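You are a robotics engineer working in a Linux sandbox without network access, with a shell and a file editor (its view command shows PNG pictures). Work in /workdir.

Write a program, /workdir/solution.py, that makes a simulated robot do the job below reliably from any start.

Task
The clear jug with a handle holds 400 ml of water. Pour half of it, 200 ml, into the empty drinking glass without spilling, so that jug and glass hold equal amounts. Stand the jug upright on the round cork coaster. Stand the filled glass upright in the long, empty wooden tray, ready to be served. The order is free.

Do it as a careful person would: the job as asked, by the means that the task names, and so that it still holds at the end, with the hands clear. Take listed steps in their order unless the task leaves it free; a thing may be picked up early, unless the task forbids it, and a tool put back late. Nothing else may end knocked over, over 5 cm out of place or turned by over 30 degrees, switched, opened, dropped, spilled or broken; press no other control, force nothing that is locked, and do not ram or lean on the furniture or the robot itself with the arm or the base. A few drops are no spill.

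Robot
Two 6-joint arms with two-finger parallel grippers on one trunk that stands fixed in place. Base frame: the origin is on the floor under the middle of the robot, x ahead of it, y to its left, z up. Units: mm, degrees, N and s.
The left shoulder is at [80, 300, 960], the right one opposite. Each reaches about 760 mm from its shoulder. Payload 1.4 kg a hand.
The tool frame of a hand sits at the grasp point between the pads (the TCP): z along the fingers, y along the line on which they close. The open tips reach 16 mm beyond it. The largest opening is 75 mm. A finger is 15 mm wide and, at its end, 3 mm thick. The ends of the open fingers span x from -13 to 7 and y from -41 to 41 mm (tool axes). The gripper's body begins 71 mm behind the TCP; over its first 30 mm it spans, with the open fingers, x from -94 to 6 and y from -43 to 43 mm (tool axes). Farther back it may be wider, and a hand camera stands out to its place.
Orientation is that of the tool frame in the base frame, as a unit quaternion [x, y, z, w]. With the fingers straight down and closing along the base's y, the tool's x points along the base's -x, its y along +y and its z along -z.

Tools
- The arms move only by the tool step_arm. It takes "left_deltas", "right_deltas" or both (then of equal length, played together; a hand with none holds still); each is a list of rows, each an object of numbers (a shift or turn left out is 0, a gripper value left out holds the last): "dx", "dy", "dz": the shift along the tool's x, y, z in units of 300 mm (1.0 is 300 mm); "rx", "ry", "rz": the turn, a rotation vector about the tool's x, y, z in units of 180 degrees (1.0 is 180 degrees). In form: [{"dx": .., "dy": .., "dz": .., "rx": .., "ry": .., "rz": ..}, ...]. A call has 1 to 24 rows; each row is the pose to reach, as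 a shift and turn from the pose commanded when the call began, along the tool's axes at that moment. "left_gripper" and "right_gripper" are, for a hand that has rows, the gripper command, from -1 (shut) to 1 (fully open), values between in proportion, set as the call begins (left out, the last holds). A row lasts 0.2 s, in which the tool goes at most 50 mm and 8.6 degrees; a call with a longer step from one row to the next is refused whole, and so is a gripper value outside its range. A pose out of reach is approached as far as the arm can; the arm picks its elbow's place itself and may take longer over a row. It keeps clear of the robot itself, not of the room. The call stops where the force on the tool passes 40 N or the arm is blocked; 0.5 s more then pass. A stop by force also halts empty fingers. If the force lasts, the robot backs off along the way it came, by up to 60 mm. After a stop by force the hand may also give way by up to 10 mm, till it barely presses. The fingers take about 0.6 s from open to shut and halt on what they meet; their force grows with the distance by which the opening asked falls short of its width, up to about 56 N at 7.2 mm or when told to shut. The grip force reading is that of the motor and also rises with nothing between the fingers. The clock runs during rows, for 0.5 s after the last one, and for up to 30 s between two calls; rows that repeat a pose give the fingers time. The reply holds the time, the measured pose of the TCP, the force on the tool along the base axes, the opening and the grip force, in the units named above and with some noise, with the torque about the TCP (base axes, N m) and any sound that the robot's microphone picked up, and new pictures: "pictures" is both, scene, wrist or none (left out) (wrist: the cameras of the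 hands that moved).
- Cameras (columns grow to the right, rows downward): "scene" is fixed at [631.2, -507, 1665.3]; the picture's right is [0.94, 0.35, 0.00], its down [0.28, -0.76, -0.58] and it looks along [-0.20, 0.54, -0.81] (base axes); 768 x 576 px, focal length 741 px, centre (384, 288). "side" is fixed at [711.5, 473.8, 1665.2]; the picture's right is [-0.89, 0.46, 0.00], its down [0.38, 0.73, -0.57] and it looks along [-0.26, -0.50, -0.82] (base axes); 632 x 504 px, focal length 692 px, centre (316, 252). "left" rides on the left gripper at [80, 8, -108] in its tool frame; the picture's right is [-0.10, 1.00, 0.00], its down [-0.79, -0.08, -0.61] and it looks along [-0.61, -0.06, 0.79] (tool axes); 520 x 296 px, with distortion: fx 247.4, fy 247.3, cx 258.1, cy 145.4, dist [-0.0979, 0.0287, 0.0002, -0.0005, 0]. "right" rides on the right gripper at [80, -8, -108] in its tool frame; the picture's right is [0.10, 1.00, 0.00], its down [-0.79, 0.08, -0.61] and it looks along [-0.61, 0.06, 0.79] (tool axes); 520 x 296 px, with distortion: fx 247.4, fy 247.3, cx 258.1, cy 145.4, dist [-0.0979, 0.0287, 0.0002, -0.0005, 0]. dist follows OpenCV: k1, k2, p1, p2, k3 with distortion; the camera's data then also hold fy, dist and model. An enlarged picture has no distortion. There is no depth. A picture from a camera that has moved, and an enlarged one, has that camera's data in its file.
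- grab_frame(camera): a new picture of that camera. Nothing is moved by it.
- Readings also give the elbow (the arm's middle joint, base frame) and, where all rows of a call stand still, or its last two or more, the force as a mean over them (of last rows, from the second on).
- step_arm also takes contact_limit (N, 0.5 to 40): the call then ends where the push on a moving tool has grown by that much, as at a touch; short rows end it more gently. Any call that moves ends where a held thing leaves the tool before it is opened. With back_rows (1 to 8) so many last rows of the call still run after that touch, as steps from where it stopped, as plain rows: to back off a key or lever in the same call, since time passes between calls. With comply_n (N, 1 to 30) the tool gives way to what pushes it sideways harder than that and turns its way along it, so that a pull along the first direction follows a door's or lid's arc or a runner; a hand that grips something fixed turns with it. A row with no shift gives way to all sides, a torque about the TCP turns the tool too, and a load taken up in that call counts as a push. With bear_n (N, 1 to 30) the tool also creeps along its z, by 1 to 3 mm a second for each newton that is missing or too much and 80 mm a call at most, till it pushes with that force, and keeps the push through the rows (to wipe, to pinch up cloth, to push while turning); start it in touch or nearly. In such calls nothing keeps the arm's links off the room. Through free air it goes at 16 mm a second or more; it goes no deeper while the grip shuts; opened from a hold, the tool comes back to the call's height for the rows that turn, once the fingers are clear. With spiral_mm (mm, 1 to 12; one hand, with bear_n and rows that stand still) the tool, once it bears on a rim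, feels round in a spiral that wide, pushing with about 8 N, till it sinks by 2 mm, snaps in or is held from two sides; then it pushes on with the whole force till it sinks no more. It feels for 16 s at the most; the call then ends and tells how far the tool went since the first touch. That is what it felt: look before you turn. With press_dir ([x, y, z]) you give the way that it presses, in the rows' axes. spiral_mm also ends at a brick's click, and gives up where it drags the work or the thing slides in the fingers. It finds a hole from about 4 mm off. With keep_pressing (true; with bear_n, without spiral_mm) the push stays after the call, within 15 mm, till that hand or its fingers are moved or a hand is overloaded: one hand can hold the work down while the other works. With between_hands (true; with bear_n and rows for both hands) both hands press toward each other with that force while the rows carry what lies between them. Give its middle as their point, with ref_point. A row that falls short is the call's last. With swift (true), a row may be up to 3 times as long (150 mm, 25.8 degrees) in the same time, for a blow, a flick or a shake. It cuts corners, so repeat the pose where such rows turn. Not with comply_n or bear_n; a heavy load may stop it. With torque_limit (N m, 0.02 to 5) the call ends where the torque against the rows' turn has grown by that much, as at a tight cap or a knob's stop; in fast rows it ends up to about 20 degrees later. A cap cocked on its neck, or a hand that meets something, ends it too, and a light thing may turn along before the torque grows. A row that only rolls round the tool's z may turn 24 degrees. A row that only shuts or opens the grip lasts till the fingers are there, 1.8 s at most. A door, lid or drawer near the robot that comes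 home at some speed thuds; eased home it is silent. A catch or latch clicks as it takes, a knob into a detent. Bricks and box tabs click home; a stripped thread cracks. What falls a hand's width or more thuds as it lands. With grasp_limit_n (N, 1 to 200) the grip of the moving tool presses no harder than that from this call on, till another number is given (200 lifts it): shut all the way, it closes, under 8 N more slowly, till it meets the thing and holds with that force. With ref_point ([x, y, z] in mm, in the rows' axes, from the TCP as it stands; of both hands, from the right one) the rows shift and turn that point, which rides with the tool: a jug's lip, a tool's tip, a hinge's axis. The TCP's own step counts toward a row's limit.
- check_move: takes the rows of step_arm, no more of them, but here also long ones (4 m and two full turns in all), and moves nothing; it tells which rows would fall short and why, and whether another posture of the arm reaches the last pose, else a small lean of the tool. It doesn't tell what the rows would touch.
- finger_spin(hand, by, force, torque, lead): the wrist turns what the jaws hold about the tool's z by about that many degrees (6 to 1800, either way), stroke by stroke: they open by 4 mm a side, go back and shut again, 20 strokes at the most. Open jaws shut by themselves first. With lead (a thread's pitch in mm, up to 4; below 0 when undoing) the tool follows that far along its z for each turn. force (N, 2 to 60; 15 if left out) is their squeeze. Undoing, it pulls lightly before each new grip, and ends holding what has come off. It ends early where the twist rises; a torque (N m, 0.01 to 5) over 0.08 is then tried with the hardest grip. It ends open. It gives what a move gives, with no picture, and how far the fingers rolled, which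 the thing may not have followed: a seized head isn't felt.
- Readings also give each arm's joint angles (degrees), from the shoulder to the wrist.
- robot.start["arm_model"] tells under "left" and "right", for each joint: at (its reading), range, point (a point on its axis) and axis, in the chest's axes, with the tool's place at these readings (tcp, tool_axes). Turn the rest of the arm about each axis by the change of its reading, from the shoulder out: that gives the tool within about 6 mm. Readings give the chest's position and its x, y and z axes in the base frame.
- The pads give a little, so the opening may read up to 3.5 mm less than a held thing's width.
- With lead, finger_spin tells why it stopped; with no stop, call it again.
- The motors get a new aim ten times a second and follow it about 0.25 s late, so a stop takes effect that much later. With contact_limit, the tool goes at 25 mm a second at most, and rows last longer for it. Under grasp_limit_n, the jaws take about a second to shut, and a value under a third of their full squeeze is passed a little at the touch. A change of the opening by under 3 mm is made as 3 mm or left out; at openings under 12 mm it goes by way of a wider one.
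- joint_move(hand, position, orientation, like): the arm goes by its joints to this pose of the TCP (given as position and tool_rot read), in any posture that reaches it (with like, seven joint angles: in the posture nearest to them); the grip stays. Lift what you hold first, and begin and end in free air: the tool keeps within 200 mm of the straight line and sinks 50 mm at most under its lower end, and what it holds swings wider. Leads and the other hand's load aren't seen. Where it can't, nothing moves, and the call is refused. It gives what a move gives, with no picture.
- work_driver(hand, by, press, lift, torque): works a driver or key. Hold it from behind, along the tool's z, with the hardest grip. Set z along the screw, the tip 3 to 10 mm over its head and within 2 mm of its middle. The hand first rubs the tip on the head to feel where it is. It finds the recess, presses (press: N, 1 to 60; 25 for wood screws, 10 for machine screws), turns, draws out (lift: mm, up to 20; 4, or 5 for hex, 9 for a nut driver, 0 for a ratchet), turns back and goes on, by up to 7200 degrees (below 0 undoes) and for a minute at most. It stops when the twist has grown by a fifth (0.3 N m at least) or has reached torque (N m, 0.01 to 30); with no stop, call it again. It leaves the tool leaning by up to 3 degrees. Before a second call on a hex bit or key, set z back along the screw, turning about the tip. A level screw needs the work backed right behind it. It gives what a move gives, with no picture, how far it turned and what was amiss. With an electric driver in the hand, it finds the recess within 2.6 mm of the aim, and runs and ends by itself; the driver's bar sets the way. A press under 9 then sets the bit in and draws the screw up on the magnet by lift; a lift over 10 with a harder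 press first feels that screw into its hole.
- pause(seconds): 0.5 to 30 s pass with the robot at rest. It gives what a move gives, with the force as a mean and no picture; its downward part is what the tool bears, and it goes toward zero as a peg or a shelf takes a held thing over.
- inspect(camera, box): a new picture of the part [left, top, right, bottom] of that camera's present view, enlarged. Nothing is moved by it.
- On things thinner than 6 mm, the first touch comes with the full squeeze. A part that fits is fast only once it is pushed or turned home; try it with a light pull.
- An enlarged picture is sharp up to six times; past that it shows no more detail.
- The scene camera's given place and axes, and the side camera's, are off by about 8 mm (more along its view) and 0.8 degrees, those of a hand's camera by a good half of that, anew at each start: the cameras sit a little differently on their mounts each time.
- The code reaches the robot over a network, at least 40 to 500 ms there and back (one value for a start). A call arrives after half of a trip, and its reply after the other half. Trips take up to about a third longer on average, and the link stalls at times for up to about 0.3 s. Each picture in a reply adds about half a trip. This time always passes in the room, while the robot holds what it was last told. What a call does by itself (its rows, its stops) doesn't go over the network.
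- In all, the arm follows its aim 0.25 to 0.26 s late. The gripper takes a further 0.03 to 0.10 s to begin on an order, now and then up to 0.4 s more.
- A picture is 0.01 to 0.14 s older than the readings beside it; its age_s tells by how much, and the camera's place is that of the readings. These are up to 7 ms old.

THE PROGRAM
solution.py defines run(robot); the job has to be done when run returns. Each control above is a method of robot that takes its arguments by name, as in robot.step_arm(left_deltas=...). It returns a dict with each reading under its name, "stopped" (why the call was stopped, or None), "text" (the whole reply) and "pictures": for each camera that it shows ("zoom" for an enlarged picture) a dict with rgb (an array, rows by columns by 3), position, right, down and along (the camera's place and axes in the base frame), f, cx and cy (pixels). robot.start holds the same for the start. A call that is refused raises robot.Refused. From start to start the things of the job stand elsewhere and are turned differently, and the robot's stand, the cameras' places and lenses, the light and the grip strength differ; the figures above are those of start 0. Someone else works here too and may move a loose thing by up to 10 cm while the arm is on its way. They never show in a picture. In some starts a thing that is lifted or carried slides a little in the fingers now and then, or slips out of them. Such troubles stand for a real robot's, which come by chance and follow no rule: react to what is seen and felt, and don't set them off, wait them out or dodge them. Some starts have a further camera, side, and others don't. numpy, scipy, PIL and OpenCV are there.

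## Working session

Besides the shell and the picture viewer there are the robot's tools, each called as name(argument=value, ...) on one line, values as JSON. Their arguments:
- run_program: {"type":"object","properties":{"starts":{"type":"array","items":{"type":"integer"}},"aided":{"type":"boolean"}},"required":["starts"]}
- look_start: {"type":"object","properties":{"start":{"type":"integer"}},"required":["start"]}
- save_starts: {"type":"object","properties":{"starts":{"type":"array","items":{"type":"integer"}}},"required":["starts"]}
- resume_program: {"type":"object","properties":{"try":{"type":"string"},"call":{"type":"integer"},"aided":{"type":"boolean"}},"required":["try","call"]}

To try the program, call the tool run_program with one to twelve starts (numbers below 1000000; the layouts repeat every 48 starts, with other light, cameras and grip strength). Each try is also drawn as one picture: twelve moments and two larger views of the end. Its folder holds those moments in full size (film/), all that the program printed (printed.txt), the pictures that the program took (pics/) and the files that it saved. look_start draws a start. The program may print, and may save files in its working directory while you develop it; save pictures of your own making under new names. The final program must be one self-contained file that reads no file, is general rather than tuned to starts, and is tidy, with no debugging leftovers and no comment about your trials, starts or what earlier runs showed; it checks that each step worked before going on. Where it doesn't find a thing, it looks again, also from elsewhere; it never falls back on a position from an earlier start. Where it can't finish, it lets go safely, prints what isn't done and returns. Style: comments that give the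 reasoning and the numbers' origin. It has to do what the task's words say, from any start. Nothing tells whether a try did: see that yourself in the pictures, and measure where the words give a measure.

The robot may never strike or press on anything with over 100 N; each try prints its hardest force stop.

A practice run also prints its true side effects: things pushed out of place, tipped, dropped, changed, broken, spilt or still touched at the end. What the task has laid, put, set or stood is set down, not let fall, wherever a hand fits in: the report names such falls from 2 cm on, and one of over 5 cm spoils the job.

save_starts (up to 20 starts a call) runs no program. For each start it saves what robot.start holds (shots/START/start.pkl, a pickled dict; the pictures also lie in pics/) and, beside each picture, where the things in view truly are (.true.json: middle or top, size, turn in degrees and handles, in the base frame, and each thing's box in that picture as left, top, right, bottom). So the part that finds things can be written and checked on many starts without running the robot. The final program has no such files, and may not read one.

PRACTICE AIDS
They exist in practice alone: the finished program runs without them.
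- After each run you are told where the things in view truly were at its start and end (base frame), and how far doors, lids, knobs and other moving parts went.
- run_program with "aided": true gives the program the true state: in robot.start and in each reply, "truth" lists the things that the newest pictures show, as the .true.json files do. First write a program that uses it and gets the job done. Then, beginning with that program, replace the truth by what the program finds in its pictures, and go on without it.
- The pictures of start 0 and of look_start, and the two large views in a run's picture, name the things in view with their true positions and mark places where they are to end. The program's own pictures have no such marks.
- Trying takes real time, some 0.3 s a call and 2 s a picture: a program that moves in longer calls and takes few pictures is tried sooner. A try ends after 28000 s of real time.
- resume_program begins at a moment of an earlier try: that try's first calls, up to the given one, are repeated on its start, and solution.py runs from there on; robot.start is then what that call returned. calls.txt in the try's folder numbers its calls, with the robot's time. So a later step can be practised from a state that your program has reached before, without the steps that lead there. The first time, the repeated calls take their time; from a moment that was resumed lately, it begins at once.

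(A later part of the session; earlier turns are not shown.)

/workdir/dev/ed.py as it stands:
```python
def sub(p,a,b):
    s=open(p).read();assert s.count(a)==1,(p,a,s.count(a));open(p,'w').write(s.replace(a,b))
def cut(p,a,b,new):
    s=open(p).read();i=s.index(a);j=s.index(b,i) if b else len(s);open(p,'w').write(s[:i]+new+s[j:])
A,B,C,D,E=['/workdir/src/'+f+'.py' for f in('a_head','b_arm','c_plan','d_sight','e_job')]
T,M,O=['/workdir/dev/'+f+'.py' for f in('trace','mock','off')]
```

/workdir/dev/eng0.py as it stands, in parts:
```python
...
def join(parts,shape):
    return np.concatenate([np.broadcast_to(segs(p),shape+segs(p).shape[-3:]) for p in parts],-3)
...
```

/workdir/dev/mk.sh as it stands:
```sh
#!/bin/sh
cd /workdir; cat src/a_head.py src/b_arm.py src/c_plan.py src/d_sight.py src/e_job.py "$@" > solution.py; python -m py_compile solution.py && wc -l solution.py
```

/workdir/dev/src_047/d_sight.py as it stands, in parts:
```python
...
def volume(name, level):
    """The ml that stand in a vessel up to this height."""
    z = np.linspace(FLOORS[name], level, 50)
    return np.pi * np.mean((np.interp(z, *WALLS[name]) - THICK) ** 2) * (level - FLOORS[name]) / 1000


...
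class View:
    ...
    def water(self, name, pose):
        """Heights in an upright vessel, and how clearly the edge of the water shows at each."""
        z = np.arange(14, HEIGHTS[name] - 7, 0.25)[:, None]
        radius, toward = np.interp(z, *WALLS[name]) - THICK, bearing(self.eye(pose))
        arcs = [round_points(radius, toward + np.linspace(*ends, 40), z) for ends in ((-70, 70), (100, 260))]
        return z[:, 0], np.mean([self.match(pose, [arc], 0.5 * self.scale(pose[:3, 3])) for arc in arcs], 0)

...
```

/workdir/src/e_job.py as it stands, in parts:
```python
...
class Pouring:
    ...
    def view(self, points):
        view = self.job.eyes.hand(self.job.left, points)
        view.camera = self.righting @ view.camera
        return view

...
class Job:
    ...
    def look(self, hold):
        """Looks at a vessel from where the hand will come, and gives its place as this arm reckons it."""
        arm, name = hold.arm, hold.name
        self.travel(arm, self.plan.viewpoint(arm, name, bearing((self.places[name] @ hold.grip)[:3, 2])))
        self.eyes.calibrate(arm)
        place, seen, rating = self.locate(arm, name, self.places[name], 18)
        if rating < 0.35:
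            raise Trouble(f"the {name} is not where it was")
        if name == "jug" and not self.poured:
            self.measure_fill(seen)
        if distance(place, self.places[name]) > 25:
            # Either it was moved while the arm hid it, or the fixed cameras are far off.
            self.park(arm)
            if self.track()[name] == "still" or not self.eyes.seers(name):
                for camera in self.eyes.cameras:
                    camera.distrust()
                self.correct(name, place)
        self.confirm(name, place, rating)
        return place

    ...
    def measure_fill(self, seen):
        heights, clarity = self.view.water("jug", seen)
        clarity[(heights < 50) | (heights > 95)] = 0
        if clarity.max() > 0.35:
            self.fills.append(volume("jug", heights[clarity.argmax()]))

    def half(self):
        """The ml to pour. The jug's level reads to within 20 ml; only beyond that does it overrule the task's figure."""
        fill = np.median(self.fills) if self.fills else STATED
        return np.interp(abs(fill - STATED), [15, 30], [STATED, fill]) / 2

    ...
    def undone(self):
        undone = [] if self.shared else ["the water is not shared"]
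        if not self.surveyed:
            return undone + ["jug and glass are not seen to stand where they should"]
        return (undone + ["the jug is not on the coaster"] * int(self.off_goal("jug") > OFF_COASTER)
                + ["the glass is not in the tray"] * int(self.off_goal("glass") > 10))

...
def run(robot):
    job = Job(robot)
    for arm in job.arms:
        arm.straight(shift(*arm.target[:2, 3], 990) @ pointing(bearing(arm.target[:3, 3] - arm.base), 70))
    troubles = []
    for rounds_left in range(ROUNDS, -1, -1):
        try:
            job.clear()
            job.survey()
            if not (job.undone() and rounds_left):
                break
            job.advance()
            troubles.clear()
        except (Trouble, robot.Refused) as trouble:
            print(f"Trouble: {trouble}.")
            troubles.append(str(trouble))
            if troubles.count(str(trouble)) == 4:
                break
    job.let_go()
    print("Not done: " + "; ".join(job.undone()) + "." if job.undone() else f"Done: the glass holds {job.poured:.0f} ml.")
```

```bash
cd /workdir/dev; python - <<'E'
exec(open('ed.py').read())
sub(E,'''            self.measure_fill(seen)
''','''            self.measure_fill(seen)
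        if name == "glass":
            self.check_level(seen)
''')
sub(E,'''    def half(self):''','''    def check_level(self, seen):
        """A glass that has slipped out of the fingers may have slopped over. From here its level reads to some 6 ml."""
        heights, clarity = self.view.water("glass", seen)
        self.spilled = clarity.max() > 0.3 and volume("glass", heights[clarity.argmax()]) < self.poured - 20

    def half(self):''')
sub(E,'''    print("Not done: " + "; ".join(job.undone()) + "." if job.undone() else f"Done: the glass holds {job.poured:.0f} ml.")''',
'''    faults = job.undone() + ["water has been spilled"] * int(job.spilled)
    print("Not done: " + "; ".join(faults) + "." if faults else f"Done: the glass holds {job.poured:.0f} ml.")''')
E
cd ..; cat dev/mocks.sh; cat dev/trace.py | head -120; dev/mk.sh dev/trace.py
```

```text
#!/bin/bash
cd /workdir; for e in "$@"; do (echo "$e: $(python dev/mock.py $e 2>&1 | tail -14 | sed 's/mock: //;s/released/rel/;s/height/h/' | tr '\n' '|' | tr -s ' ')") & if [ $(jobs -r | wc -l) -ge 2 ]; then wait -n; fi; done; wait


# ---- development tracing (not part of the final program)
import pickle as _pk
np.set_printoptions(precision=1,suppress=True,linewidth=200,legacy='1.25')
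_N={'jug':'water jug','glass':'tumbler','coaster':'coaster','tray':'string tray'}
_S=dict(n=0,t=0,truth=[],cam='',pic=0);_fits=[];_f=open('log.txt','w')
def _log(*a): print('%3d %5.1f'%(_S['n'],_S['t']),*a,file=_f,flush=True)
class _Counted:
    def __init__(s,robot): s.robot=robot;s.start=robot.start;s.Refused=robot.Refused
    def __getattr__(s,k):
        def f(**kw):
            _S['n']+=1;r=getattr(s.robot,k)(**kw);_S['t']=r.get('clock',_S['t'])
            if k=='inspect': _S.update(truth=r.get('truth',[]),cam=kw['camera'],pic=_S['n'])
            for l in r['text'].split('\n'):
                if 'reach' in l or 'sound' in l or 'heard' in l: _log('!!',l[:200])
            if r['stopped']: _log('!! STOP',r['stopped'].split(';')[0].split('(the')[0][10:])
            return r
        return f
def _err(name,pose,truth):
    for t in truth:
        if t['name']==_N[name] and 'centre' in t:
            c=moved(pose,[{'jug':[18,0,84],'glass':[0,0,46],'coaster':[0,0,3],'tray':[0,0,20]}[name]])[0]
            return 'err %s tilt %.0f/%s'%((c-t['centre']).round().astype(int),np.degrees(np.arccos(min(1,pose[2,2]))),t['tilt'])+(' yaw %.0f'%wrapped(heading_of(pose)-t['yaw']) if name=='jug' else '')
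    return ''
def _wrap(cls,m,after=None,before=None):
    g=getattr(cls,m)
    def f(*a,**k):
        if before: before(*a,**k)
        r=g(*a,**k)
        if after: after(r,*a) if m!="follow" else after(r,*a[:2])
        return r
    setattr(cls,m,f)
_wrap(View,'__init__',lambda r,s,*a:s.__dict__.update(_n=_S['pic'],_truth=_S['truth'],_cam=_S['cam']))
def _fit(r,s,name,guess,aside,*a):
    _fits.append(dict(n=s._n,cam=s._cam,name=name,guess=guess,args=(aside,*a),pose=r[0],rating=r[1],camera=s.camera.copy(),truth=s._truth,free=np.packbits(s.free)))
    _log('    fit',s._n,s._cam,name,'%.2f'%r[1],'s%.1f'%s.scale(r[0][:3,3]),'from guess',(r[0]-guess)[:3,3].round().astype(int),_err(name,r[0],s._truth))
_wrap(View,'fit',_fit)
_wrap(Job,'track',lambda r,s,*a:_log('  track',*['%s %s %s %d'%(k,v,s.places[k][:2,3].round().astype(int) if k in s.places else '',len(s.eyes.seers(k))) for k,v in r.items()],'off',*[c.offset.round().astype(int) for c in s.eyes.cameras]))
_wrap(Eyes,'calibrate',lambda r,s,arm:_log('  mount',arm.side,s.mount_errors[arm][0],'%.2f'%s.mount_errors[arm][1]))
_wrap(Job,'locate',lambda r,s,arm,name,g,d:_log('  locate',name,'%.2f'%r[2],(r[0]-g)[:3,3].round().astype(int),_err(name,r[0],_S['truth'])))
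def _water(r,s,name,pose):
    z,c=r;c=c.copy();o=[]
    for _ in range(2): i=c.argmax();o.append('%.1f:%.2f (%.0f ml)'%(z[i],c[i],volume(name,z[i])));c[abs(z-z[i])<4]=-1
    _log('  water',name,*o,[t['tilt'] for t in s._truth if t['name']=='water jug'])
_wrap(View,'water',_water)
def _miss(r,s,J):
    F=standing(*s.glass[:2,3],s.heading+180)
    _log('  mouth lip',moved(inverse(F)@J,[LIP])[0].round(),'miss %.0f tilt %.1f/%.1f slant %s'%(r,np.degrees(np.arccos(J[2,2])),s.tilt,rotation_of(s.slant).round()),'slid',rotation_of(inverse(J)@s.arm.pose@inverse(s.hold.planned)).round())
_wrap(Pouring,'miss',_miss)
_wrap(Pouring,'strayed',lambda r,s:r and _log('STRAYED'))
_wrap(Pouring,'tip',lambda r,s,b,*k:_log('  tip %.1f'%b,'read %.1f'%np.degrees(np.arccos(s.hold.pose[2,2]))))
_wrap(Pouring,'run',None,lambda s,*a:_log('FILL',s.heading))
_wrap(Job,'review',lambda r,s:_log('  review',r,'foot',s.hold.pose[:3,3].round(),'tilt %.0f'%np.degrees(np.arccos(s.hold.pose[2,2])),'slid',rotation_of(s.hold.grip@inverse(s.hold.planned)).round()))
_wrap(Job,'take',lambda r,s,h,p:_log('took',h.arm.opening),lambda s,h,p:_log('TAKE',h.name,h.arm.side,'handle' if h.by_handle else 'pitch %.0f'%np.degrees(np.arcsin(-h.grip[2,2]))))
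_wrap(Planner,'delivery',lambda r,s,h,*a:_log('  landing room %.0f'%r[0],r[1][:3,3].round(),'lift %.0f lean %.0f'%(r[2][-1][2,3]-750,np.degrees(np.arccos(min(1,r[1][2,2]))))))
_wrap(Planner,'route',lambda r,s,arm,p:r[0]<6 and _log('  route room %.0f'%r[0]))
for _m in('clear','deliver','seek','lower'): _wrap(Job,_m,None,lambda s,*a,m=_m:_log(m.upper()))
_wrap(Job,'survey',lambda r,s:_log('SURVEYED off goal %.0f %.0f'%(s.off_goal('jug'),s.off_goal('glass')),'fills',np.round(s.fills),'poured %.0f'%s.poured))
_wrap(Job,'withdraw',None,lambda s:_log('WITHDRAW above aim %.0f'%(s.hold.arm.pose-s.hold.arm.target)[2,3],s.hold.pose[:3,3].round()))
_wrap(Arm,'relax',lambda r,s:_log('  relaxed',(s.pose-s.target)[:3,3].round()))
_wrap(View,'turned_held',lambda r,s,h:_log('WIDE',s._cam))
_wrap(Arm,'straight',lambda r,s,p:_S.get('low') and _log('    lag',(s.pose-s.target)[:3,3].round(1)))
_wrap(Job,'lower',None,lambda *a:_S.update(low=1));_wrap(Job,'withdraw',None,lambda *a:_S.update(low=0))
_wrap(Arm,'grip',None,lambda s,w:w==0 and _log('  closing at',(s.pose-s.target)[:3,3].round()))
_wrap(Arm,'swing',lambda r,s,o:_log('    swing %.0f'%np.linalg.norm((s.frames(o)[-1]-s.pose)[:3,3])))
_wrap(Trouble,'__init__',lambda r,s,*a:_log('TROUBLE',a[0][:60]))
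_run=run
def run(robot):
    try: _run(_Counted(robot))
    finally: _pk.dump(_fits,open('fits.pkl','wb'))
def _follow(r,s,path,**k):
    d=(s.pose-s.target)[:3,3]
    if np.linalg.norm(d)>14 or s.margin(s.order)<2: _log('    off aim',s.side,d.round(),'aim',s.aim.round(),'order',s.order.round())
_wrap(Arm,'follow',lambda r,s,path,**k:_follow(r,s,path))
1732 solution.py
```

```bash
cd /workdir; dev/mk.sh; dev/mocks.sh "10" "13" "0" "30" 2>&1 | cut -c1-600; dev/mk.sh dev/trace.py
```

```text
1657 solution.py
13:  rel jug h -5 t 85 call 62 tilt 0| rel jug h -4 t 239 call 213 tilt 0| rel glass h -2 t 313 call 264 tilt 0|Done: the glass holds 199 ml.|end: calls 272 t 327 cpu 59 water 199 spill 0 jug off 10 glass [-42. -5.] /tmp/mock12665|
10:  rel jug h -1 t 85 call 61 tilt 1| rel jug h 1 t 226 call 195 tilt 1| rel glass h -0 t 320 call 271 tilt 0|Done: the glass holds 204 ml.|end: calls 279 t 334 cpu 61 water 201 spill 0 jug off 12 glass [ 3. -5.] /tmp/mock12653|
30:  rel jug h 0 t 161 call 153 tilt 1| rel glass h -3 t 250 call 216 tilt 0|Done: the glass holds 205 ml.|end: calls 224 t 264 cpu 50 water 200 spill 0 jug off 11 glass [-27. 10.] /tmp/mock12694|
0:  rel jug h -1 t 86 call 59 tilt 1| rel jug h 0 t 247 call 217 tilt 1| rel glass h -2 t 320 call 269 tilt 0|Done: the glass holds 199 ml.|end: calls 277 t 335 cpu 70 water 201 spill 0 jug off 11 glass [-15. 21.] /tmp/mock12681|
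1732 solution.py
```

run_program(starts=[605050,10,13,28,16,1057,142931,183431,720248,271023,252803,170720], aided=true)

```text
start 605050: the program ran to its end; ended at 523 s after 328 calls; force stops 0; side effects: none; picture: runs/055_start605050/film.png
truly, at the start (base frame, mm): water jug middle [560.0, -16.0, 834.0], turned 78.0 degrees; tumbler middle [399.0, 128.0, 796.0], turned -131.0 degrees; coaster top [434.0, -113.0, 756.0], turned -1.0 degrees; string tray top [771.0, 129.0, 754.0], turned -92.0 degrees; coaster middle [434.0, -113.0, 753.0], turned -1.0 degrees; practice notebook middle [520.0, 450.0, 758.0], turned -84.0 degrees; pencil middle [490.0, 565.0, 756.0], turned 7.0 degrees; computer mouse middle [780.0, 395.0, 771.0], turned -80.0 degrees; string tray middle [771.0, 129.0, 770.0], turned -92.0 degrees
truly, at the end (base frame, mm): water jug middle [436.0, -126.0, 840.0], turned -116.0 degrees; tumbler middle [749.0, 119.0, 800.0], turned -136.0 degrees; string tray top [771.0, 129.0, 754.0], turned -92.0 degrees; pencil middle [490.0, 565.0, 756.0], turned 7.0 degrees; practice notebook middle [520.0, 450.0, 758.0], turned -84.0 degrees; mahogany ukulele middle [527.0, 870.0, 789.0], turned -26.0 degrees
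truly, parts that move: desk lamp arm turns from -25 (shut) to 30 (open) degrees: 0.1 at the start, 0.1 to 0.1 on the way, 0.1 at the end; desk lamp button slides from 0 (shut) to 3 (open) mm: -0 at the start, -0 to -0 on the way, -0 at the end
Done: the glass holds 197 ml.

start 10: the program ran to its end; ended at 461 s after 343 calls; force stops 0; side effects: none; picture: runs/055_start10/film.png
truly, at the start (base frame, mm): water jug middle [560.0, -16.0, 834.0], turned 78.0 degrees; tumbler middle [399.0, 128.0, 796.0], turned -131.0 degrees; coaster top [434.0, -113.0, 756.0], turned -1.0 degrees; string tray top [771.0, 129.0, 754.0], turned -92.0 degrees; coaster middle [434.0, -113.0, 753.0], turned -1.0 degrees; practice notebook middle [520.0, 450.0, 758.0], turned -84.0 degrees; pencil middle [490.0, 565.0, 756.0], turned 7.0 degrees; computer mouse middle [780.0, 395.0, 771.0], turned -80.0 degrees; string tray middle [771.0, 129.0, 770.0], turned -92.0 degrees
truly, at the end (base frame, mm): water jug middle [438.0, -130.0, 840.0], turned -105.0 degrees; tumbler middle [766.0, 128.0, 800.0], turned -140.0 degrees; coaster top [434.0, -113.0, 756.0], turned -1.0 degrees; string tray top [771.0, 129.0, 754.0], turned -92.0 degrees; pencil middle [490.0, 565.0, 756.0], turned 7.0 degrees; practice notebook middle [520.0, 450.0, 758.0], turned -84.0 degrees; mahogany ukulele middle [527.0, 870.0, 789.0], turned -26.0 degrees
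truly, parts that move: desk lamp arm turns from -25 (shut) to 30 (open) degrees: 0.1 at the start, 0.1 to 0.1 on the way, 0.1 at the end; desk lamp button slides from 0 (shut) to 3 (open) mm: -0 at the start, -0 to -0 on the way, -0 at the end
Done: the glass holds 200 ml.

start 13: the program ran to its end; ended at 493 s after 349 calls; force stops 0; side effects: none; picture: runs/055_start13/film.png
truly, at the start (base frame, mm): water jug middle [606.0, -171.0, 834.0], turned 129.0 degrees; tumbler middle [449.0, 45.0, 796.0], turned 18.0 degrees; coaster top [452.0, -99.0, 756.0], turned -82.0 degrees; string tray top [742.0, 140.0, 754.0], turned 14.0 degrees; practice notebook middle [520.0, 350.0, 758.0], turned -84.0 degrees; pencil middle [490.0, 465.0, 756.0], turned 7.0 degrees; coaster middle [452.0, -99.0, 753.0], turned -82.0 degrees; computer mouse middle [780.0, 295.0, 771.0], turned -80.0 degrees; mahogany ukulele middle [527.0, 770.0, 789.0], turned -26.0 degrees; string tray middle [742.0, 140.0, 770.0], turned 14.0 degrees; desk lamp arm middle [727.0, 355.0, 1181.0], turned to 0.1 degrees (shut -25.0, open 30.0)
truly, at the end (base frame, mm): water jug middle [449.0, -106.0, 840.0], turned -106.0 degrees; tumbler middle [714.0, 140.0, 800.0], turned 56.0 degrees; coaster top [452.0, -99.0, 756.0], turned -82.0 degrees; string tray top [742.0, 140.0, 754.0], turned 14.0 degrees; pencil middle [490.0, 465.0, 756.0], turned 7.0 degrees; mahogany ukulele middle [527.0, 770.0, 789.0], turned -26.0 degrees; practice notebook middle [520.0, 350.0, 758.0], turned -84.0 degrees; mahogany ukulele g string middle [516.0, 784.0, 818.0], slid to 0.0 (shut 0.0, open 3.0); mahogany ukulele c string middle [526.0, 779.0, 818.0], slid to 0.0 (shut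 0.0, open 3.0); mahogany ukulele e string middle [536.0, 774.0, 818.0], slid to 0.0 (shut 0.0, open 3.0); mahogany ukulele a string middle [546.0, 769.0, 818.0], slid to 0.0 (shut 0.0, open 3.0)
truly, parts that move: desk lamp arm turns from -25 (shut) to 30 (open) degrees: 0.1 at the start, 0.1 to 0.1 on the way, 0.1 at the end; mahogany ukulele g string slides from 0 (shut) to 3 (open) mm: 0 at the start, 0 to 0 on the way, 0 at the end; mahogany ukulele c string slides from 0 (shut) to 3 (open) mm: 0 at the start, 0 to 0 on the way, 0 at the end; mahogany ukulele e string slides from 0 (shut) to 3 (open) mm: 0 at the start, 0 to 0 on the way, 0 at the end; mahogany ukulele a string slides from 0 (shut) to 3 (open) mm: 0 at the start, 0 to 0 on the way, 0 at the end; desk lamp button slides from 0 (shut) to 3 (open) mm: -0 at the start, -0 to -0 on the way, -0 at the end
Trouble: the right arm stopped: stopped (right hand): the held thing left the tool; the commanded pose is now the measured one.
Done: the glass holds 205 ml.

start 28: the program ran to its end; ended at 564 s after 331 calls; force stops 0; side effects: none; picture: runs/055_start28/film.png
truly, at the start (base frame, mm): water jug middle [587.0, -269.0, 834.0], turned -174.0 degrees; tumbler middle [564.0, -18.0, 796.0], turned 121.0 degrees; coaster top [372.0, -170.0, 756.0], turned -72.0 degrees; string tray top [757.0, -27.0, 754.0], turned -67.0 degrees; pencil middle [440.0, 365.0, 756.0], turned 7.0 degrees; practice notebook middle [470.0, 250.0, 758.0], turned -84.0 degrees; coaster middle [372.0, -170.0, 753.0], turned -72.0 degrees; mahogany ukulele middle [477.0, 670.0, 789.0], turned -26.0 degrees; desk pad middle [594.0, 554.0, 751.0], turned -90.0 degrees; computer mouse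 middle [730.0, 195.0, 771.0], turned -80.0 degrees; mahogany ukulele a string middle [496.0, 669.0, 818.0], slid to 0.0 (shut 0.0, open 3.0); mahogany ukulele e string middle [486.0, 674.0, 818.0], slid to 0.0 (shut 0.0, open 3.0); mahogany ukulele c string middle [476.0, 679.0, 818.0], slid to 0.0 (shut 0.0, open 3.0); mahogany ukulele g string middle [466.0, 684.0, 818.0], slid to 0.0 (shut 0.0, open 3.0); desk lamp arm middle [677.0, 255.0, 1181.0], turned to 0.1 degrees (shut -25.0, open 30.0); keyboard middle [755.0, 465.0, 765.0], turned -86.0 degrees
truly, at the end (base frame, mm): water jug middle [394.0, -184.0, 840.0], turned -35.0 degrees; tumbler middle [729.0, 40.0, 800.0], turned 113.0 degrees; coaster top [372.0, -169.0, 756.0], turned -71.0 degrees; string tray top [757.0, -27.0, 754.0], turned -67.0 degrees; mahogany ukulele middle [477.0, 670.0, 789.0], turned -26.0 degrees; mahogany ukulele g string middle [466.0, 684.0, 818.0], slid to 0.0 (shut 0.0, open 3.0); mahogany ukulele c string middle [476.0, 679.0, 818.0], slid to 0.0 (shut 0.0, open 3.0); mahogany ukulele e string middle [486.0, 674.0, 818.0], slid to 0.0 (shut 0.0, open 3.0); mahogany ukulele a string middle [496.0, 669.0, 818.0], slid to 0.0 (shut 0.0, open 3.0); pencil middle [440.0, 365.0, 756.0], turned 7.0 degrees; peach-dot string sleeve middle [438.0, 802.0, 752.0], its own corners [[384.0, 843.0, 752.0], [399.0, 746.0, 752.0], [494.0, 760.0, 752.0], [477.0, 860.0, 752.0]], 100% lying open; torn plain string sleeve middle [398.0, 831.0, 752.0], its own corners [[346.0, 866.0, 752.0], [358.0, 783.0, 752.0], [440.0, 779.0, 752.0], [443.0, 886.0, 752.0]], 100% lying open; practice notebook middle [470.0, 250.0, 758.0], turned -84.0 degrees; desk pad middle [594.0, 554.0, 751.0], turned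 -90.0 degrees; green-dot string sleeve middle [534.0, 744.0, 752.0], its own corners [[522.0, 811.0, 752.0], [465.0, 730.0, 752.0], [547.0, 677.0, 752.0], [603.0, 756.0, 752.0]], 100% lying open
truly, parts that move: mahogany ukulele a string slides from 0 (shut) to 3 (open) mm: 0 at the start, 0 to 0 on the way, 0 at the end; mahogany ukulele e string slides from 0 (shut) to 3 (open) mm: 0 at the start, 0 to 0 on the way, 0 at the end; mahogany ukulele c string slides from 0 (shut) to 3 (open) mm: 0 at the start, 0 to 0 on the way, 0 at the end; mahogany ukulele g string slides from 0 (shut) to 3 (open) mm: 0 at the start, 0 to 0 on the way, 0 at the end; desk lamp arm turns from -25 (shut) to 30 (open) degrees: 0.1 at the start, 0.1 to 0.1 on the way, 0.1 at the end; desk lamp button slides from 0 (shut) to 3 (open) mm: -0 at the start, -0 to -0 on the way, -0 at the end
Done: the glass holds 197 ml.

start 16: the program ran to its end; ended at 391 s after 323 calls; force stops 0; side effects: none; picture: runs/055_start16/film.png
truly, at the start (base frame, mm): water jug middle [495.0, -106.0, 834.0], turned 39.0 degrees; tumbler middle [511.0, 177.0, 796.0], turned -9.0 degrees; coaster top [313.0, -143.0, 756.0], turned 81.0 degrees; string tray top [696.0, 103.0, 754.0], turned 93.0 degrees; practice notebook middle [420.0, 350.0, 758.0], turned -84.0 degrees; pencil middle [390.0, 465.0, 756.0], turned 7.0 degrees; coaster middle [313.0, -143.0, 753.0], turned 81.0 degrees; computer mouse middle [680.0, 295.0, 771.0], turned -80.0 degrees; string tray middle [696.0, 103.0, 770.0], turned 93.0 degrees; desk lamp arm middle [627.0, 355.0, 1181.0], turned to 0.1 degrees (shut -25.0, open 30.0); mahogany ukulele middle [427.0, 770.0, 789.0], turned -26.0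 degrees; desk pad middle [544.0, 654.0, 751.0], turned -90.0 degrees; keyboard middle [705.0, 565.0, 765.0], turned -86.0 degrees
truly, at the end (base frame, mm): water jug middle [334.0, -148.0, 840.0], turned -27.0 degrees; tumbler middle [695.0, 102.0, 800.0], turned 2.0 degrees; coaster top [313.0, -141.0, 756.0], turned 80.0 degrees; string tray top [696.0, 103.0, 754.0], turned 93.0 degrees; pencil middle [390.0, 465.0, 756.0], turned 7.0 degrees; mahogany ukulele middle [427.0, 770.0, 789.0], turned -26.0 degrees; practice notebook middle [420.0, 350.0, 758.0], turned -84.0 degrees; mahogany ukulele c string middle [426.0, 779.0, 818.0], slid to 0.0 (shut 0.0, open 3.0); desk pad middle [544.0, 654.0, 751.0], turned -90.0 degrees; felt pick middle [301.0, 871.0, 754.0], turned -90.0 degrees; desk lamp arm middle [627.0, 355.0, 1181.0], turned to 0.1 degrees (shut -25.0, open 30.0)
truly, parts that move: desk lamp arm turns from -25 (shut) to 30 (open) degrees: 0.1 at the start, 0.1 to 0.1 on the way, 0.1 at the end; mahogany ukulele c string slides from 0 (shut) to 3 (open) mm: 0 at the start, 0 to 0 on the way, 0 at the end; mahogany ukulele g string slides from 0 (shut) to 3 (open) mm: 0 at the start, 0 to 0 on the way, 0 at the end; mahogany ukulele e string slides from 0 (shut) to 3 (open) mm: 0 at the start, 0 to 0 on the way, 0 at the end; desk lamp button slides from 0 (shut) to 3 (open) mm: -0 at the start, -0 to -0 on the way, -0 at the end; mahogany ukulele a string slides from 0 (shut) to 3 (open) mm: 0 at the start, 0 to 0 on the way, 0 at the end
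Done: the glass holds 200 ml.

start 1057: the program ran to its end; ended at 335 s after 261 calls; force stops 0; side effects: none; picture: runs/055_start1057/film.png
truly, at the start (base frame, mm): water jug middle [595.0, -160.0, 834.0], turned -49.0 degrees; tumbler middle [400.0, 184.0, 796.0], turned 71.0 degrees; coaster top [300.0, -35.0, 756.0], turned 60.0 degrees; string tray top [614.0, 83.0, 754.0], turned 4.0 degrees; practice notebook middle [420.0, 350.0, 758.0], turned -84.0 degrees; pencil middle [390.0, 465.0, 756.0], turned 7.0 degrees; computer mouse middle [680.0, 295.0, 771.0], turned -80.0 degrees; coaster middle [300.0, -35.0, 753.0], turned 60.0 degrees; string tray middle [614.0, 83.0, 770.0], turned 4.0 degrees; desk lamp arm middle [627.0, 355.0, 1181.0], turned to 0.1 degrees (shut -25.0, open 30.0); mahogany ukulele middle [427.0, 770.0, 789.0], turned -26.0 degrees; desk pad middle [544.0, 654.0, 751.0], turned -90.0 degrees; keyboard middle [705.0, 565.0, 765.0], turned -86.0 degrees
truly, at the end (base frame, mm): water jug middle [322.0, -36.0, 840.0], turned -9.0 degrees; tumbler middle [620.0, 85.0, 800.0], turned 68.0 degrees; string tray top [614.0, 83.0, 754.0], turned 4.0 degrees; pencil middle [390.0, 465.0, 756.0], turned 7.0 degrees; mahogany ukulele middle [427.0, 770.0, 789.0], turned -26.0 degrees; practice notebook middle [420.0, 350.0, 758.0], turned -84.0 degrees; mahogany ukulele g string middle [416.0, 784.0, 818.0], slid to 0.0 (shut 0.0, open 3.0); mahogany ukulele c string middle [426.0, 779.0, 818.0], slid to 0.0 (shut 0.0, open 3.0); mahogany ukulele e string middle [436.0, 774.0, 818.0], slid to 0.0 (shut 0.0, open 3.0); mahogany ukulele a string middle [446.0, 769.0, 818.0], slid to 0.0 (shut 0.0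, open 3.0); desk pad middle [544.0, 654.0, 751.0], turned -90.0 degrees; thick old black string middle [377.0, 828.0, 753.0]; felt pick middle [301.0, 871.0, 754.0], turned -90.0 degrees; desk lamp arm middle [627.0, 355.0, 1181.0], turned to 0.1 degrees (shut -25.0, open 30.0)
truly, parts that move: desk lamp arm turns from -25 (shut) to 30 (open) degrees: 0.1 at the start, 0.1 to 0.1 on the way, 0.1 at the end; mahogany ukulele c string slides from 0 (shut) to 3 (open) mm: 0 at the start, 0 to 0 on the way, 0 at the end; mahogany ukulele g string slides from 0 (shut) to 3 (open) mm: 0 at the start, 0 to 0 on the way, 0 at the end; mahogany ukulele e string slides from 0 (shut) to 3 (open) mm: 0 at the start, 0 to 0 on the way, 0 at the end; mahogany ukulele a string slides from 0 (shut) to 3 (open) mm: 0 at the start, 0 to 0 on the way, 0 at the end; desk lamp button slides from 0 (shut) to 3 (open) mm: -0 at the start, -0 to -0 on the way, -0 at the end; top desk drawer unit drawer slides from 0 (shut) to 455 (open) mm: 0 at the start, 0 to 0 on the way, 0 at the end
Done: the glass holds 196 ml.

start 142931: the program ran to its end; ended at 326 s after 311 calls; force stops 0; side effects: none; picture: runs/055_start142931/film.png
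truly, at the start (base frame, mm): water jug middle [628.0, -180.0, 834.0], turned -65.0 degrees; tumbler middle [388.0, 160.0, 796.0], turned -22.0 degrees; coaster top [436.0, -191.0, 756.0], turned -150.0 degrees; string tray top [631.0, 14.0, 754.0], turned -13.0 degrees; practice notebook middle [420.0, 350.0, 758.0], turned -84.0 degrees; coaster middle [436.0, -191.0, 753.0], turned -150.0 degrees; pencil middle [390.0, 465.0, 756.0], turned 7.0 degrees; computer mouse middle [680.0, 295.0, 771.0], turned -80.0 degrees; desk lamp arm middle [627.0, 355.0, 1181.0], turned to 0.1 degrees (shut -25.0, open 30.0); mahogany ukulele middle [427.0, 770.0, 789.0], turned -26.0 degrees; string tray middle [631.0, 14.0, 770.0], turned -13.0 degrees; desk pad middle [544.0, 654.0, 751.0], turned -90.0 degrees; keyboard middle [705.0, 565.0, 765.0], turned -86.0 degrees
truly, at the end (base frame, mm): water jug middle [450.0, -203.0, 840.0], turned -25.0 degrees; tumbler middle [626.0, 15.0, 800.0], turned -20.0 degrees; coaster top [437.0, -191.0, 756.0], turned -150.0 degrees; string tray top [631.0, 14.0, 754.0], turned -13.0 degrees; pencil middle [390.0, 465.0, 756.0], turned 7.0 degrees; mahogany ukulele middle [427.0, 770.0, 789.0], turned -26.0 degrees; practice notebook middle [420.0, 350.0, 758.0], turned -84.0 degrees; desk pad middle [544.0, 654.0, 751.0], turned -90.0 degrees; desk lamp arm middle [627.0, 355.0, 1181.0], turned to 0.1 degrees (shut -25.0, open 30.0)
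truly, parts that move: desk lamp arm turns from -25 (shut) to 30 (open) degrees: 0.1 at the start, 0.1 to 0.1 on the way, 0.1 at the end; mahogany ukulele c string slides from 0 (shut) to 3 (open) mm: 0 at the start, 0 to 0 on the way, 0 at the end; mahogany ukulele e string slides from 0 (shut) to 3 (open) mm: 0 at the start, 0 to 0 on the way, 0 at the end; desk lamp button slides from 0 (shut) to 3 (open) mm: -0 at the start, -0 to -0 on the way, -0 at the end; top desk drawer unit drawer slides from 0 (shut) to 455 (open) mm: 0 at the start, 0 to 0 on the way, 0 at the end
Done: the glass holds 197 ml.

start 183431: the program ran to its end; ended at 470 s after 342 calls; force stops 0; side effects: spilled 53 ml or g; something was spilt; picture: runs/055_start183431/film.png
truly, at the start (base frame, mm): water jug middle [537.0, -176.0, 834.0], turned -157.0 degrees; tumbler middle [393.0, -22.0, 796.0], turned -65.0 degrees; coaster top [364.0, -234.0, 756.0], turned -92.0 degrees; string tray top [655.0, 40.0, 754.0], turned -28.0 degrees; practice notebook middle [420.0, 300.0, 758.0], turned -84.0 degrees; coaster middle [364.0, -234.0, 753.0], turned -92.0 degrees; pencil middle [390.0, 415.0, 756.0], turned 7.0 degrees; computer mouse middle [680.0, 245.0, 771.0], turned -80.0 degrees; mahogany ukulele middle [427.0, 720.0, 789.0], turned -26.0 degrees; desk pad middle [544.0, 604.0, 751.0], turned -90.0 degrees; desk lamp arm middle [627.0, 305.0, 1181.0], turned to 0.1 degrees (shut -25.0, open 30.0); string tray middle [655.0, 40.0, 770.0], turned -28.0 degrees; keyboard middle [705.0, 515.0, 765.0], turned -86.0 degrees
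truly, at the end (base frame, mm): water jug middle [388.0, -242.0, 840.0], turned -10.0 degrees; tumbler middle [456.0, -58.0, 796.0], turned -64.0 degrees; coaster top [368.0, -237.0, 756.0], turned -90.0 degrees; string tray top [655.0, 40.0, 754.0], turned -28.0 degrees; mahogany ukulele middle [427.0, 720.0, 789.0], turned -26.0 degrees; pencil middle [390.0, 415.0, 756.0], turned 7.0 degrees; practice notebook middle [420.0, 300.0, 758.0], turned -84.0 degrees; desk pad middle [544.0, 604.0, 751.0], turned -90.0 degrees; coaster middle [368.0, -237.0, 753.0], turned -90.0 degrees
truly, parts that move: desk lamp arm turns from -25 (shut) to 30 (open) degrees: 0.1 at the start, 0.1 to 0.1 on the way, 0.1 at the end; desk lamp button slides from 0 (shut) to 3 (open) mm: -0 at the start, -0 to -0 on the way, -0 at the end
Trouble: the left arm stopped: stopped in row 8 (left hand): the held thing left the tool; the commanded pose is now the measured one.
Trouble: the glass is not where it was.
Trouble: the glass is not where it was.
Trouble: the glass is not where it was.
Trouble: the glass is not where it was.
Not done: the glass is not in the tray.

start 720248: the program ran to its end; ended at 510 s after 319 calls; force stops 0; side effects: spilled 43 ml or g; something was spilt; picture: runs/055_start720248/film.png
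truly, at the start (base frame, mm): water jug middle [596.0, -255.0, 834.0], turned 170.0 degrees; tumbler middle [369.0, 53.0, 796.0], turned 78.0 degrees; coaster top [418.0, -205.0, 756.0], turned 156.0 degrees; string tray top [650.0, 7.0, 754.0], turned 178.0 degrees; practice notebook middle [470.0, 300.0, 758.0], turned -84.0 degrees; coaster middle [418.0, -205.0, 753.0], turned 156.0 degrees; pencil middle [440.0, 415.0, 756.0], turned 7.0 degrees; mahogany ukulele middle [477.0, 720.0, 789.0], turned -26.0 degrees; computer mouse middle [730.0, 245.0, 771.0], turned -80.0 degrees; desk pad middle [594.0, 604.0, 751.0], turned -90.0 degrees; desk lamp arm middle [677.0, 305.0, 1181.0], turned to 0.1 degrees (shut -25.0, open 30.0); string tray middle [650.0, 7.0, 770.0], turned 178.0 degrees; mahogany ukulele e string middle [486.0, 724.0, 818.0], slid to 0.0 (shut 0.0, open 3.0); keyboard middle [755.0, 515.0, 765.0], turned -86.0 degrees; mahogany ukulele c string middle [476.0, 729.0, 818.0], slid to 0.0 (shut 0.0, open 3.0); mahogany ukulele g string middle [466.0, 734.0, 818.0], slid to 0.0 (shut 0.0, open 3.0)
truly, at the end (base frame, mm): water jug middle [419.0, -228.0, 840.0], turned -108.0 degrees; tumbler middle [430.0, 59.0, 796.0], turned 79.0 degrees; coaster top [418.0, -205.0, 756.0], turned 157.0 degrees; string tray top [650.0, 7.0, 754.0], turned 178.0 degrees; mahogany ukulele middle [477.0, 720.0, 789.0], turned -26.0 degrees; pencil middle [440.0, 415.0, 756.0], turned 7.0 degrees; mahogany ukulele g string middle [466.0, 734.0, 818.0], slid to 0.0 (shut 0.0, open 3.0); mahogany ukulele c string middle [476.0, 729.0, 818.0], slid to 0.0 (shut 0.0, open 3.0); mahogany ukulele e string middle [486.0, 724.0, 818.0], slid to 0.0 (shut 0.0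, open 3.0); felt pick middle [351.0, 821.0, 754.0], turned -90.0 degrees; practice notebook middle [470.0, 300.0, 758.0], turned -84.0 degrees; desk pad middle [594.0, 604.0, 751.0], turned -90.0 degrees
truly, parts that move: desk lamp arm turns from -25 (shut) to 30 (open) degrees: 0.1 at the start, 0.1 to 0.1 on the way, 0.1 at the end; mahogany ukulele e string slides from 0 (shut) to 3 (open) mm: 0 at the start, 0 to 0 on the way, 0 at the end; mahogany ukulele c string slides from 0 (shut) to 3 (open) mm: 0 at the start, 0 to 0 on the way, 0 at the end; mahogany ukulele g string slides from 0 (shut) to 3 (open) mm: 0 at the start, 0 to 0 on the way, 0 at the end; desk lamp button slides from 0 (shut) to 3 (open) mm: -0 at the start, -0 to -0 on the way, -0 at the end
Trouble: the right arm stopped: stopped (right hand): the held thing left the tool; the commanded pose is now the measured one.
Trouble: the right arm stopped: stopped (right hand): the held thing left the tool; the commanded pose is now the measured one.
Trouble: the glass is not where it was.
Trouble: the glass is not where it was.
Trouble: the glass is not where it was.
Trouble: the glass is not where it was.
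Not done: the glass is not in the tray.

start 271023: the program ran to its end; ended at 354 s after 299 calls; force stops 0; side effects: none; picture: runs/055_start271023/film.png
truly, at the start (base frame, mm): water jug middle [618.0, -124.0, 834.0], turned -9.0 degrees; tumbler middle [409.0, 125.0, 796.0], turned -145.0 degrees; coaster top [447.0, -76.0, 756.0], turned 67.0 degrees; string tray top [672.0, 70.0, 754.0], turned 177.0 degrees; practice notebook middle [470.0, 400.0, 758.0], turned -84.0 degrees; pencil middle [440.0, 515.0, 756.0], turned 7.0 degrees; coaster middle [447.0, -76.0, 753.0], turned 67.0 degrees; computer mouse middle [730.0, 345.0, 771.0], turned -80.0 degrees; string tray middle [672.0, 70.0, 770.0], turned 177.0 degrees; desk lamp arm middle [677.0, 405.0, 1181.0], turned to 0.1 degrees (shut -25.0, open 30.0); mahogany ukulele middle [477.0, 820.0, 789.0], turned -26.0 degrees
truly, at the end (base frame, mm): water jug middle [446.0, -96.0, 840.0], turned -107.0 degrees; tumbler middle [674.0, 69.0, 800.0], turned -154.0 degrees; coaster top [448.0, -76.0, 756.0], turned 67.0 degrees; string tray top [672.0, 70.0, 754.0], turned 177.0 degrees; pencil middle [440.0, 515.0, 756.0], turned 7.0 degrees; mahogany ukulele middle [477.0, 820.0, 789.0], turned -26.0 degrees; practice notebook middle [470.0, 400.0, 758.0], turned -84.0 degrees; mahogany ukulele g string middle [466.0, 834.0, 818.0], slid to 0.0 (shut 0.0, open 3.0); mahogany ukulele c string middle [476.0, 829.0, 818.0], slid to 0.0 (shut 0.0, open 3.0); mahogany ukulele e string middle [486.0, 824.0, 818.0], slid to 0.0 (shut 0.0, open 3.0); mahogany ukulele a string middle [496.0, 819.0, 818.0], slid to 0.0 (shut 0.0, open 3.0)
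truly, parts that move: desk lamp arm turns from -25 (shut) to 30 (open) degrees: 0.1 at the start, 0.1 to 0.1 on the way, 0.1 at the end; mahogany ukulele g string slides from 0 (shut) to 3 (open) mm: 0 at the start, 0 to 0 on the way, 0 at the end; mahogany ukulele c string slides from 0 (shut) to 3 (open) mm: 0 at the start, 0 to 0 on the way, 0 at the end; mahogany ukulele e string slides from 0 (shut) to 3 (open) mm: 0 at the start, 0 to 0 on the way, 0 at the end; mahogany ukulele a string slides from 0 (shut) to 3 (open) mm: 0 at the start, 0 to 0 on the way, 0 at the end; desk lamp button slides from 0 (shut) to 3 (open) mm: -0 at the start, -0 to -0 on the way, -0 at the end
Done: the glass holds 199 ml.

start 252803: the program ran to its end; ended at 371 s after 319 calls; force stops 0; side effects: none; picture: runs/055_start252803/film.png
truly, at the start (base frame, mm): water jug middle [628.0, -180.0, 834.0], turned -65.0 degrees; tumbler middle [388.0, 160.0, 796.0], turned -22.0 degrees; coaster top [436.0, -191.0, 756.0], turned -150.0 degrees; string tray top [631.0, 14.0, 754.0], turned -13.0 degrees; practice notebook middle [420.0, 350.0, 758.0], turned -84.0 degrees; coaster middle [436.0, -191.0, 753.0], turned -150.0 degrees; pencil middle [390.0, 465.0, 756.0], turned 7.0 degrees; computer mouse middle [680.0, 295.0, 771.0], turned -80.0 degrees; desk lamp arm middle [627.0, 355.0, 1181.0], turned to 0.1 degrees (shut -25.0, open 30.0); mahogany ukulele middle [427.0, 770.0, 789.0], turned -26.0 degrees; string tray middle [631.0, 14.0, 770.0], turned -13.0 degrees; desk pad middle [544.0, 654.0, 751.0], turned -90.0 degrees; keyboard middle [705.0, 565.0, 765.0], turned -86.0 degrees
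truly, at the end (base frame, mm): water jug middle [459.0, -190.0, 840.0], turned -5.0 degrees; tumbler middle [637.0, 8.0, 800.0], turned -19.0 degrees; coaster top [436.0, -191.0, 756.0], turned -150.0 degrees; string tray top [631.0, 14.0, 754.0], turned -13.0 degrees; pencil middle [390.0, 465.0, 756.0], turned 7.0 degrees; mahogany ukulele middle [427.0, 770.0, 789.0], turned -26.0 degrees; practice notebook middle [420.0, 350.0, 758.0], turned -84.0 degrees; mahogany ukulele c string middle [426.0, 779.0, 818.0], slid to 0.0 (shut 0.0, open 3.0); mahogany ukulele e string middle [436.0, 774.0, 818.0], slid to 0.0 (shut 0.0, open 3.0); desk pad middle [544.0, 654.0, 751.0], turned -90.0 degrees; felt pick middle [301.0, 871.0, 754.0], turned -90.0 degrees; desk lamp arm middle [627.0, 355.0, 1181.0], turned to 0.1 degrees (shut -25.0, open 30.0)
truly, parts that move: desk lamp arm turns from -25 (shut) to 30 (open) degrees: 0.1 at the start, 0.1 to 0.1 on the way, 0.1 at the end; mahogany ukulele e string slides from 0 (shut) to 3 (open) mm: 0 at the start, 0 to 0 on the way, 0 at the end; mahogany ukulele c string slides from 0 (shut) to 3 (open) mm: 0 at the start, 0 to 0 on the way, 0 at the end; desk lamp button slides from 0 (shut) to 3 (open) mm: -0 at the start, -0 to -0 on the way, -0 at the end; top desk drawer unit drawer slides from 0 (shut) to 455 (open) mm: 0 at the start, 0 to 0 on the way, 0 at the end
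Trouble: the right arm stopped: stopped (right hand): the held thing left the tool; the commanded pose is now the measured one.
Done: the glass holds 201 ml.

start 170720: the program ran to its end; ended at 303 s after 217 calls; force stops 0; side effects: none; picture: runs/055_start170720/film.png
truly, at the start (base frame, mm): water jug middle [477.0, -149.0, 834.0], turned -17.0 degrees; tumbler middle [393.0, 69.0, 796.0], turned -130.0 degrees; coaster top [292.0, -180.0, 756.0], turned 85.0 degrees; string tray top [640.0, 102.0, 754.0], turned -163.0 degrees; practice notebook middle [420.0, 350.0, 758.0], turned -84.0 degrees; pencil middle [390.0, 465.0, 756.0], turned 7.0 degrees; coaster middle [292.0, -180.0, 753.0], turned 85.0 degrees; computer mouse middle [680.0, 295.0, 771.0], turned -80.0 degrees; string tray middle [640.0, 102.0, 770.0], turned -163.0 degrees; desk lamp arm middle [627.0, 355.0, 1181.0], turned to 0.1 degrees (shut -25.0, open 30.0); mahogany ukulele middle [427.0, 770.0, 789.0], turned -26.0 degrees; desk pad middle [544.0, 654.0, 751.0], turned -90.0 degrees; keyboard middle [705.0, 565.0, 765.0], turned -86.0 degrees
truly, at the end (base frame, mm): water jug middle [312.0, -181.0, 840.0], turned -7.0 degrees; tumbler middle [646.0, 109.0, 800.0], turned -131.0 degrees; coaster top [291.0, -180.0, 756.0], turned 85.0 degrees; string tray top [640.0, 102.0, 754.0], turned -163.0 degrees; mahogany ukulele middle [427.0, 770.0, 789.0], turned -26.0 degrees; pencil middle [390.0, 465.0, 756.0], turned 7.0 degrees; mahogany ukulele g string middle [416.0, 784.0, 818.0], slid to 0.0 (shut 0.0, open 3.0); practice notebook middle [420.0, 350.0, 758.0], turned -84.0 degrees; mahogany ukulele c string middle [426.0, 779.0, 818.0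], slid to 0.0 (shut 0.0, open 3.0); mahogany ukulele e string middle [436.0, 774.0, 818.0], slid to 0.0 (shut 0.0, open 3.0); desk pad middle [544.0, 654.0, 751.0], turned -90.0 degrees; coaster middle [291.0, -180.0, 753.0], turned 85.0 degrees; felt pick middle [301.0, 871.0, 754.0], turned -90.0 degrees; desk lamp arm middle [627.0, 355.0, 1181.0], turned to 0.1 degrees (shut -25.0, open 30.0)
truly, parts that move: desk lamp arm turns from -25 (shut) to 30 (open) degrees: 0.1 at the start, 0.1 to 0.1 on the way, 0.1 at the end; mahogany ukulele g string slides from 0 (shut) to 3 (open) mm: 0 at the start, 0 to 0 on the way, 0 at the end; mahogany ukulele c string slides from 0 (shut) to 3 (open) mm: 0 at the start, 0 to 0 on the way, 0 at the end; mahogany ukulele e string slides from 0 (shut) to 3 (open) mm: 0 at the start, 0 to 0 on the way, 0 at the end; desk lamp button slides from 0 (shut) to 3 (open) mm: -0 at the start, -0 to -0 on the way, -0 at the end
Done: the glass holds 200 ml.
```

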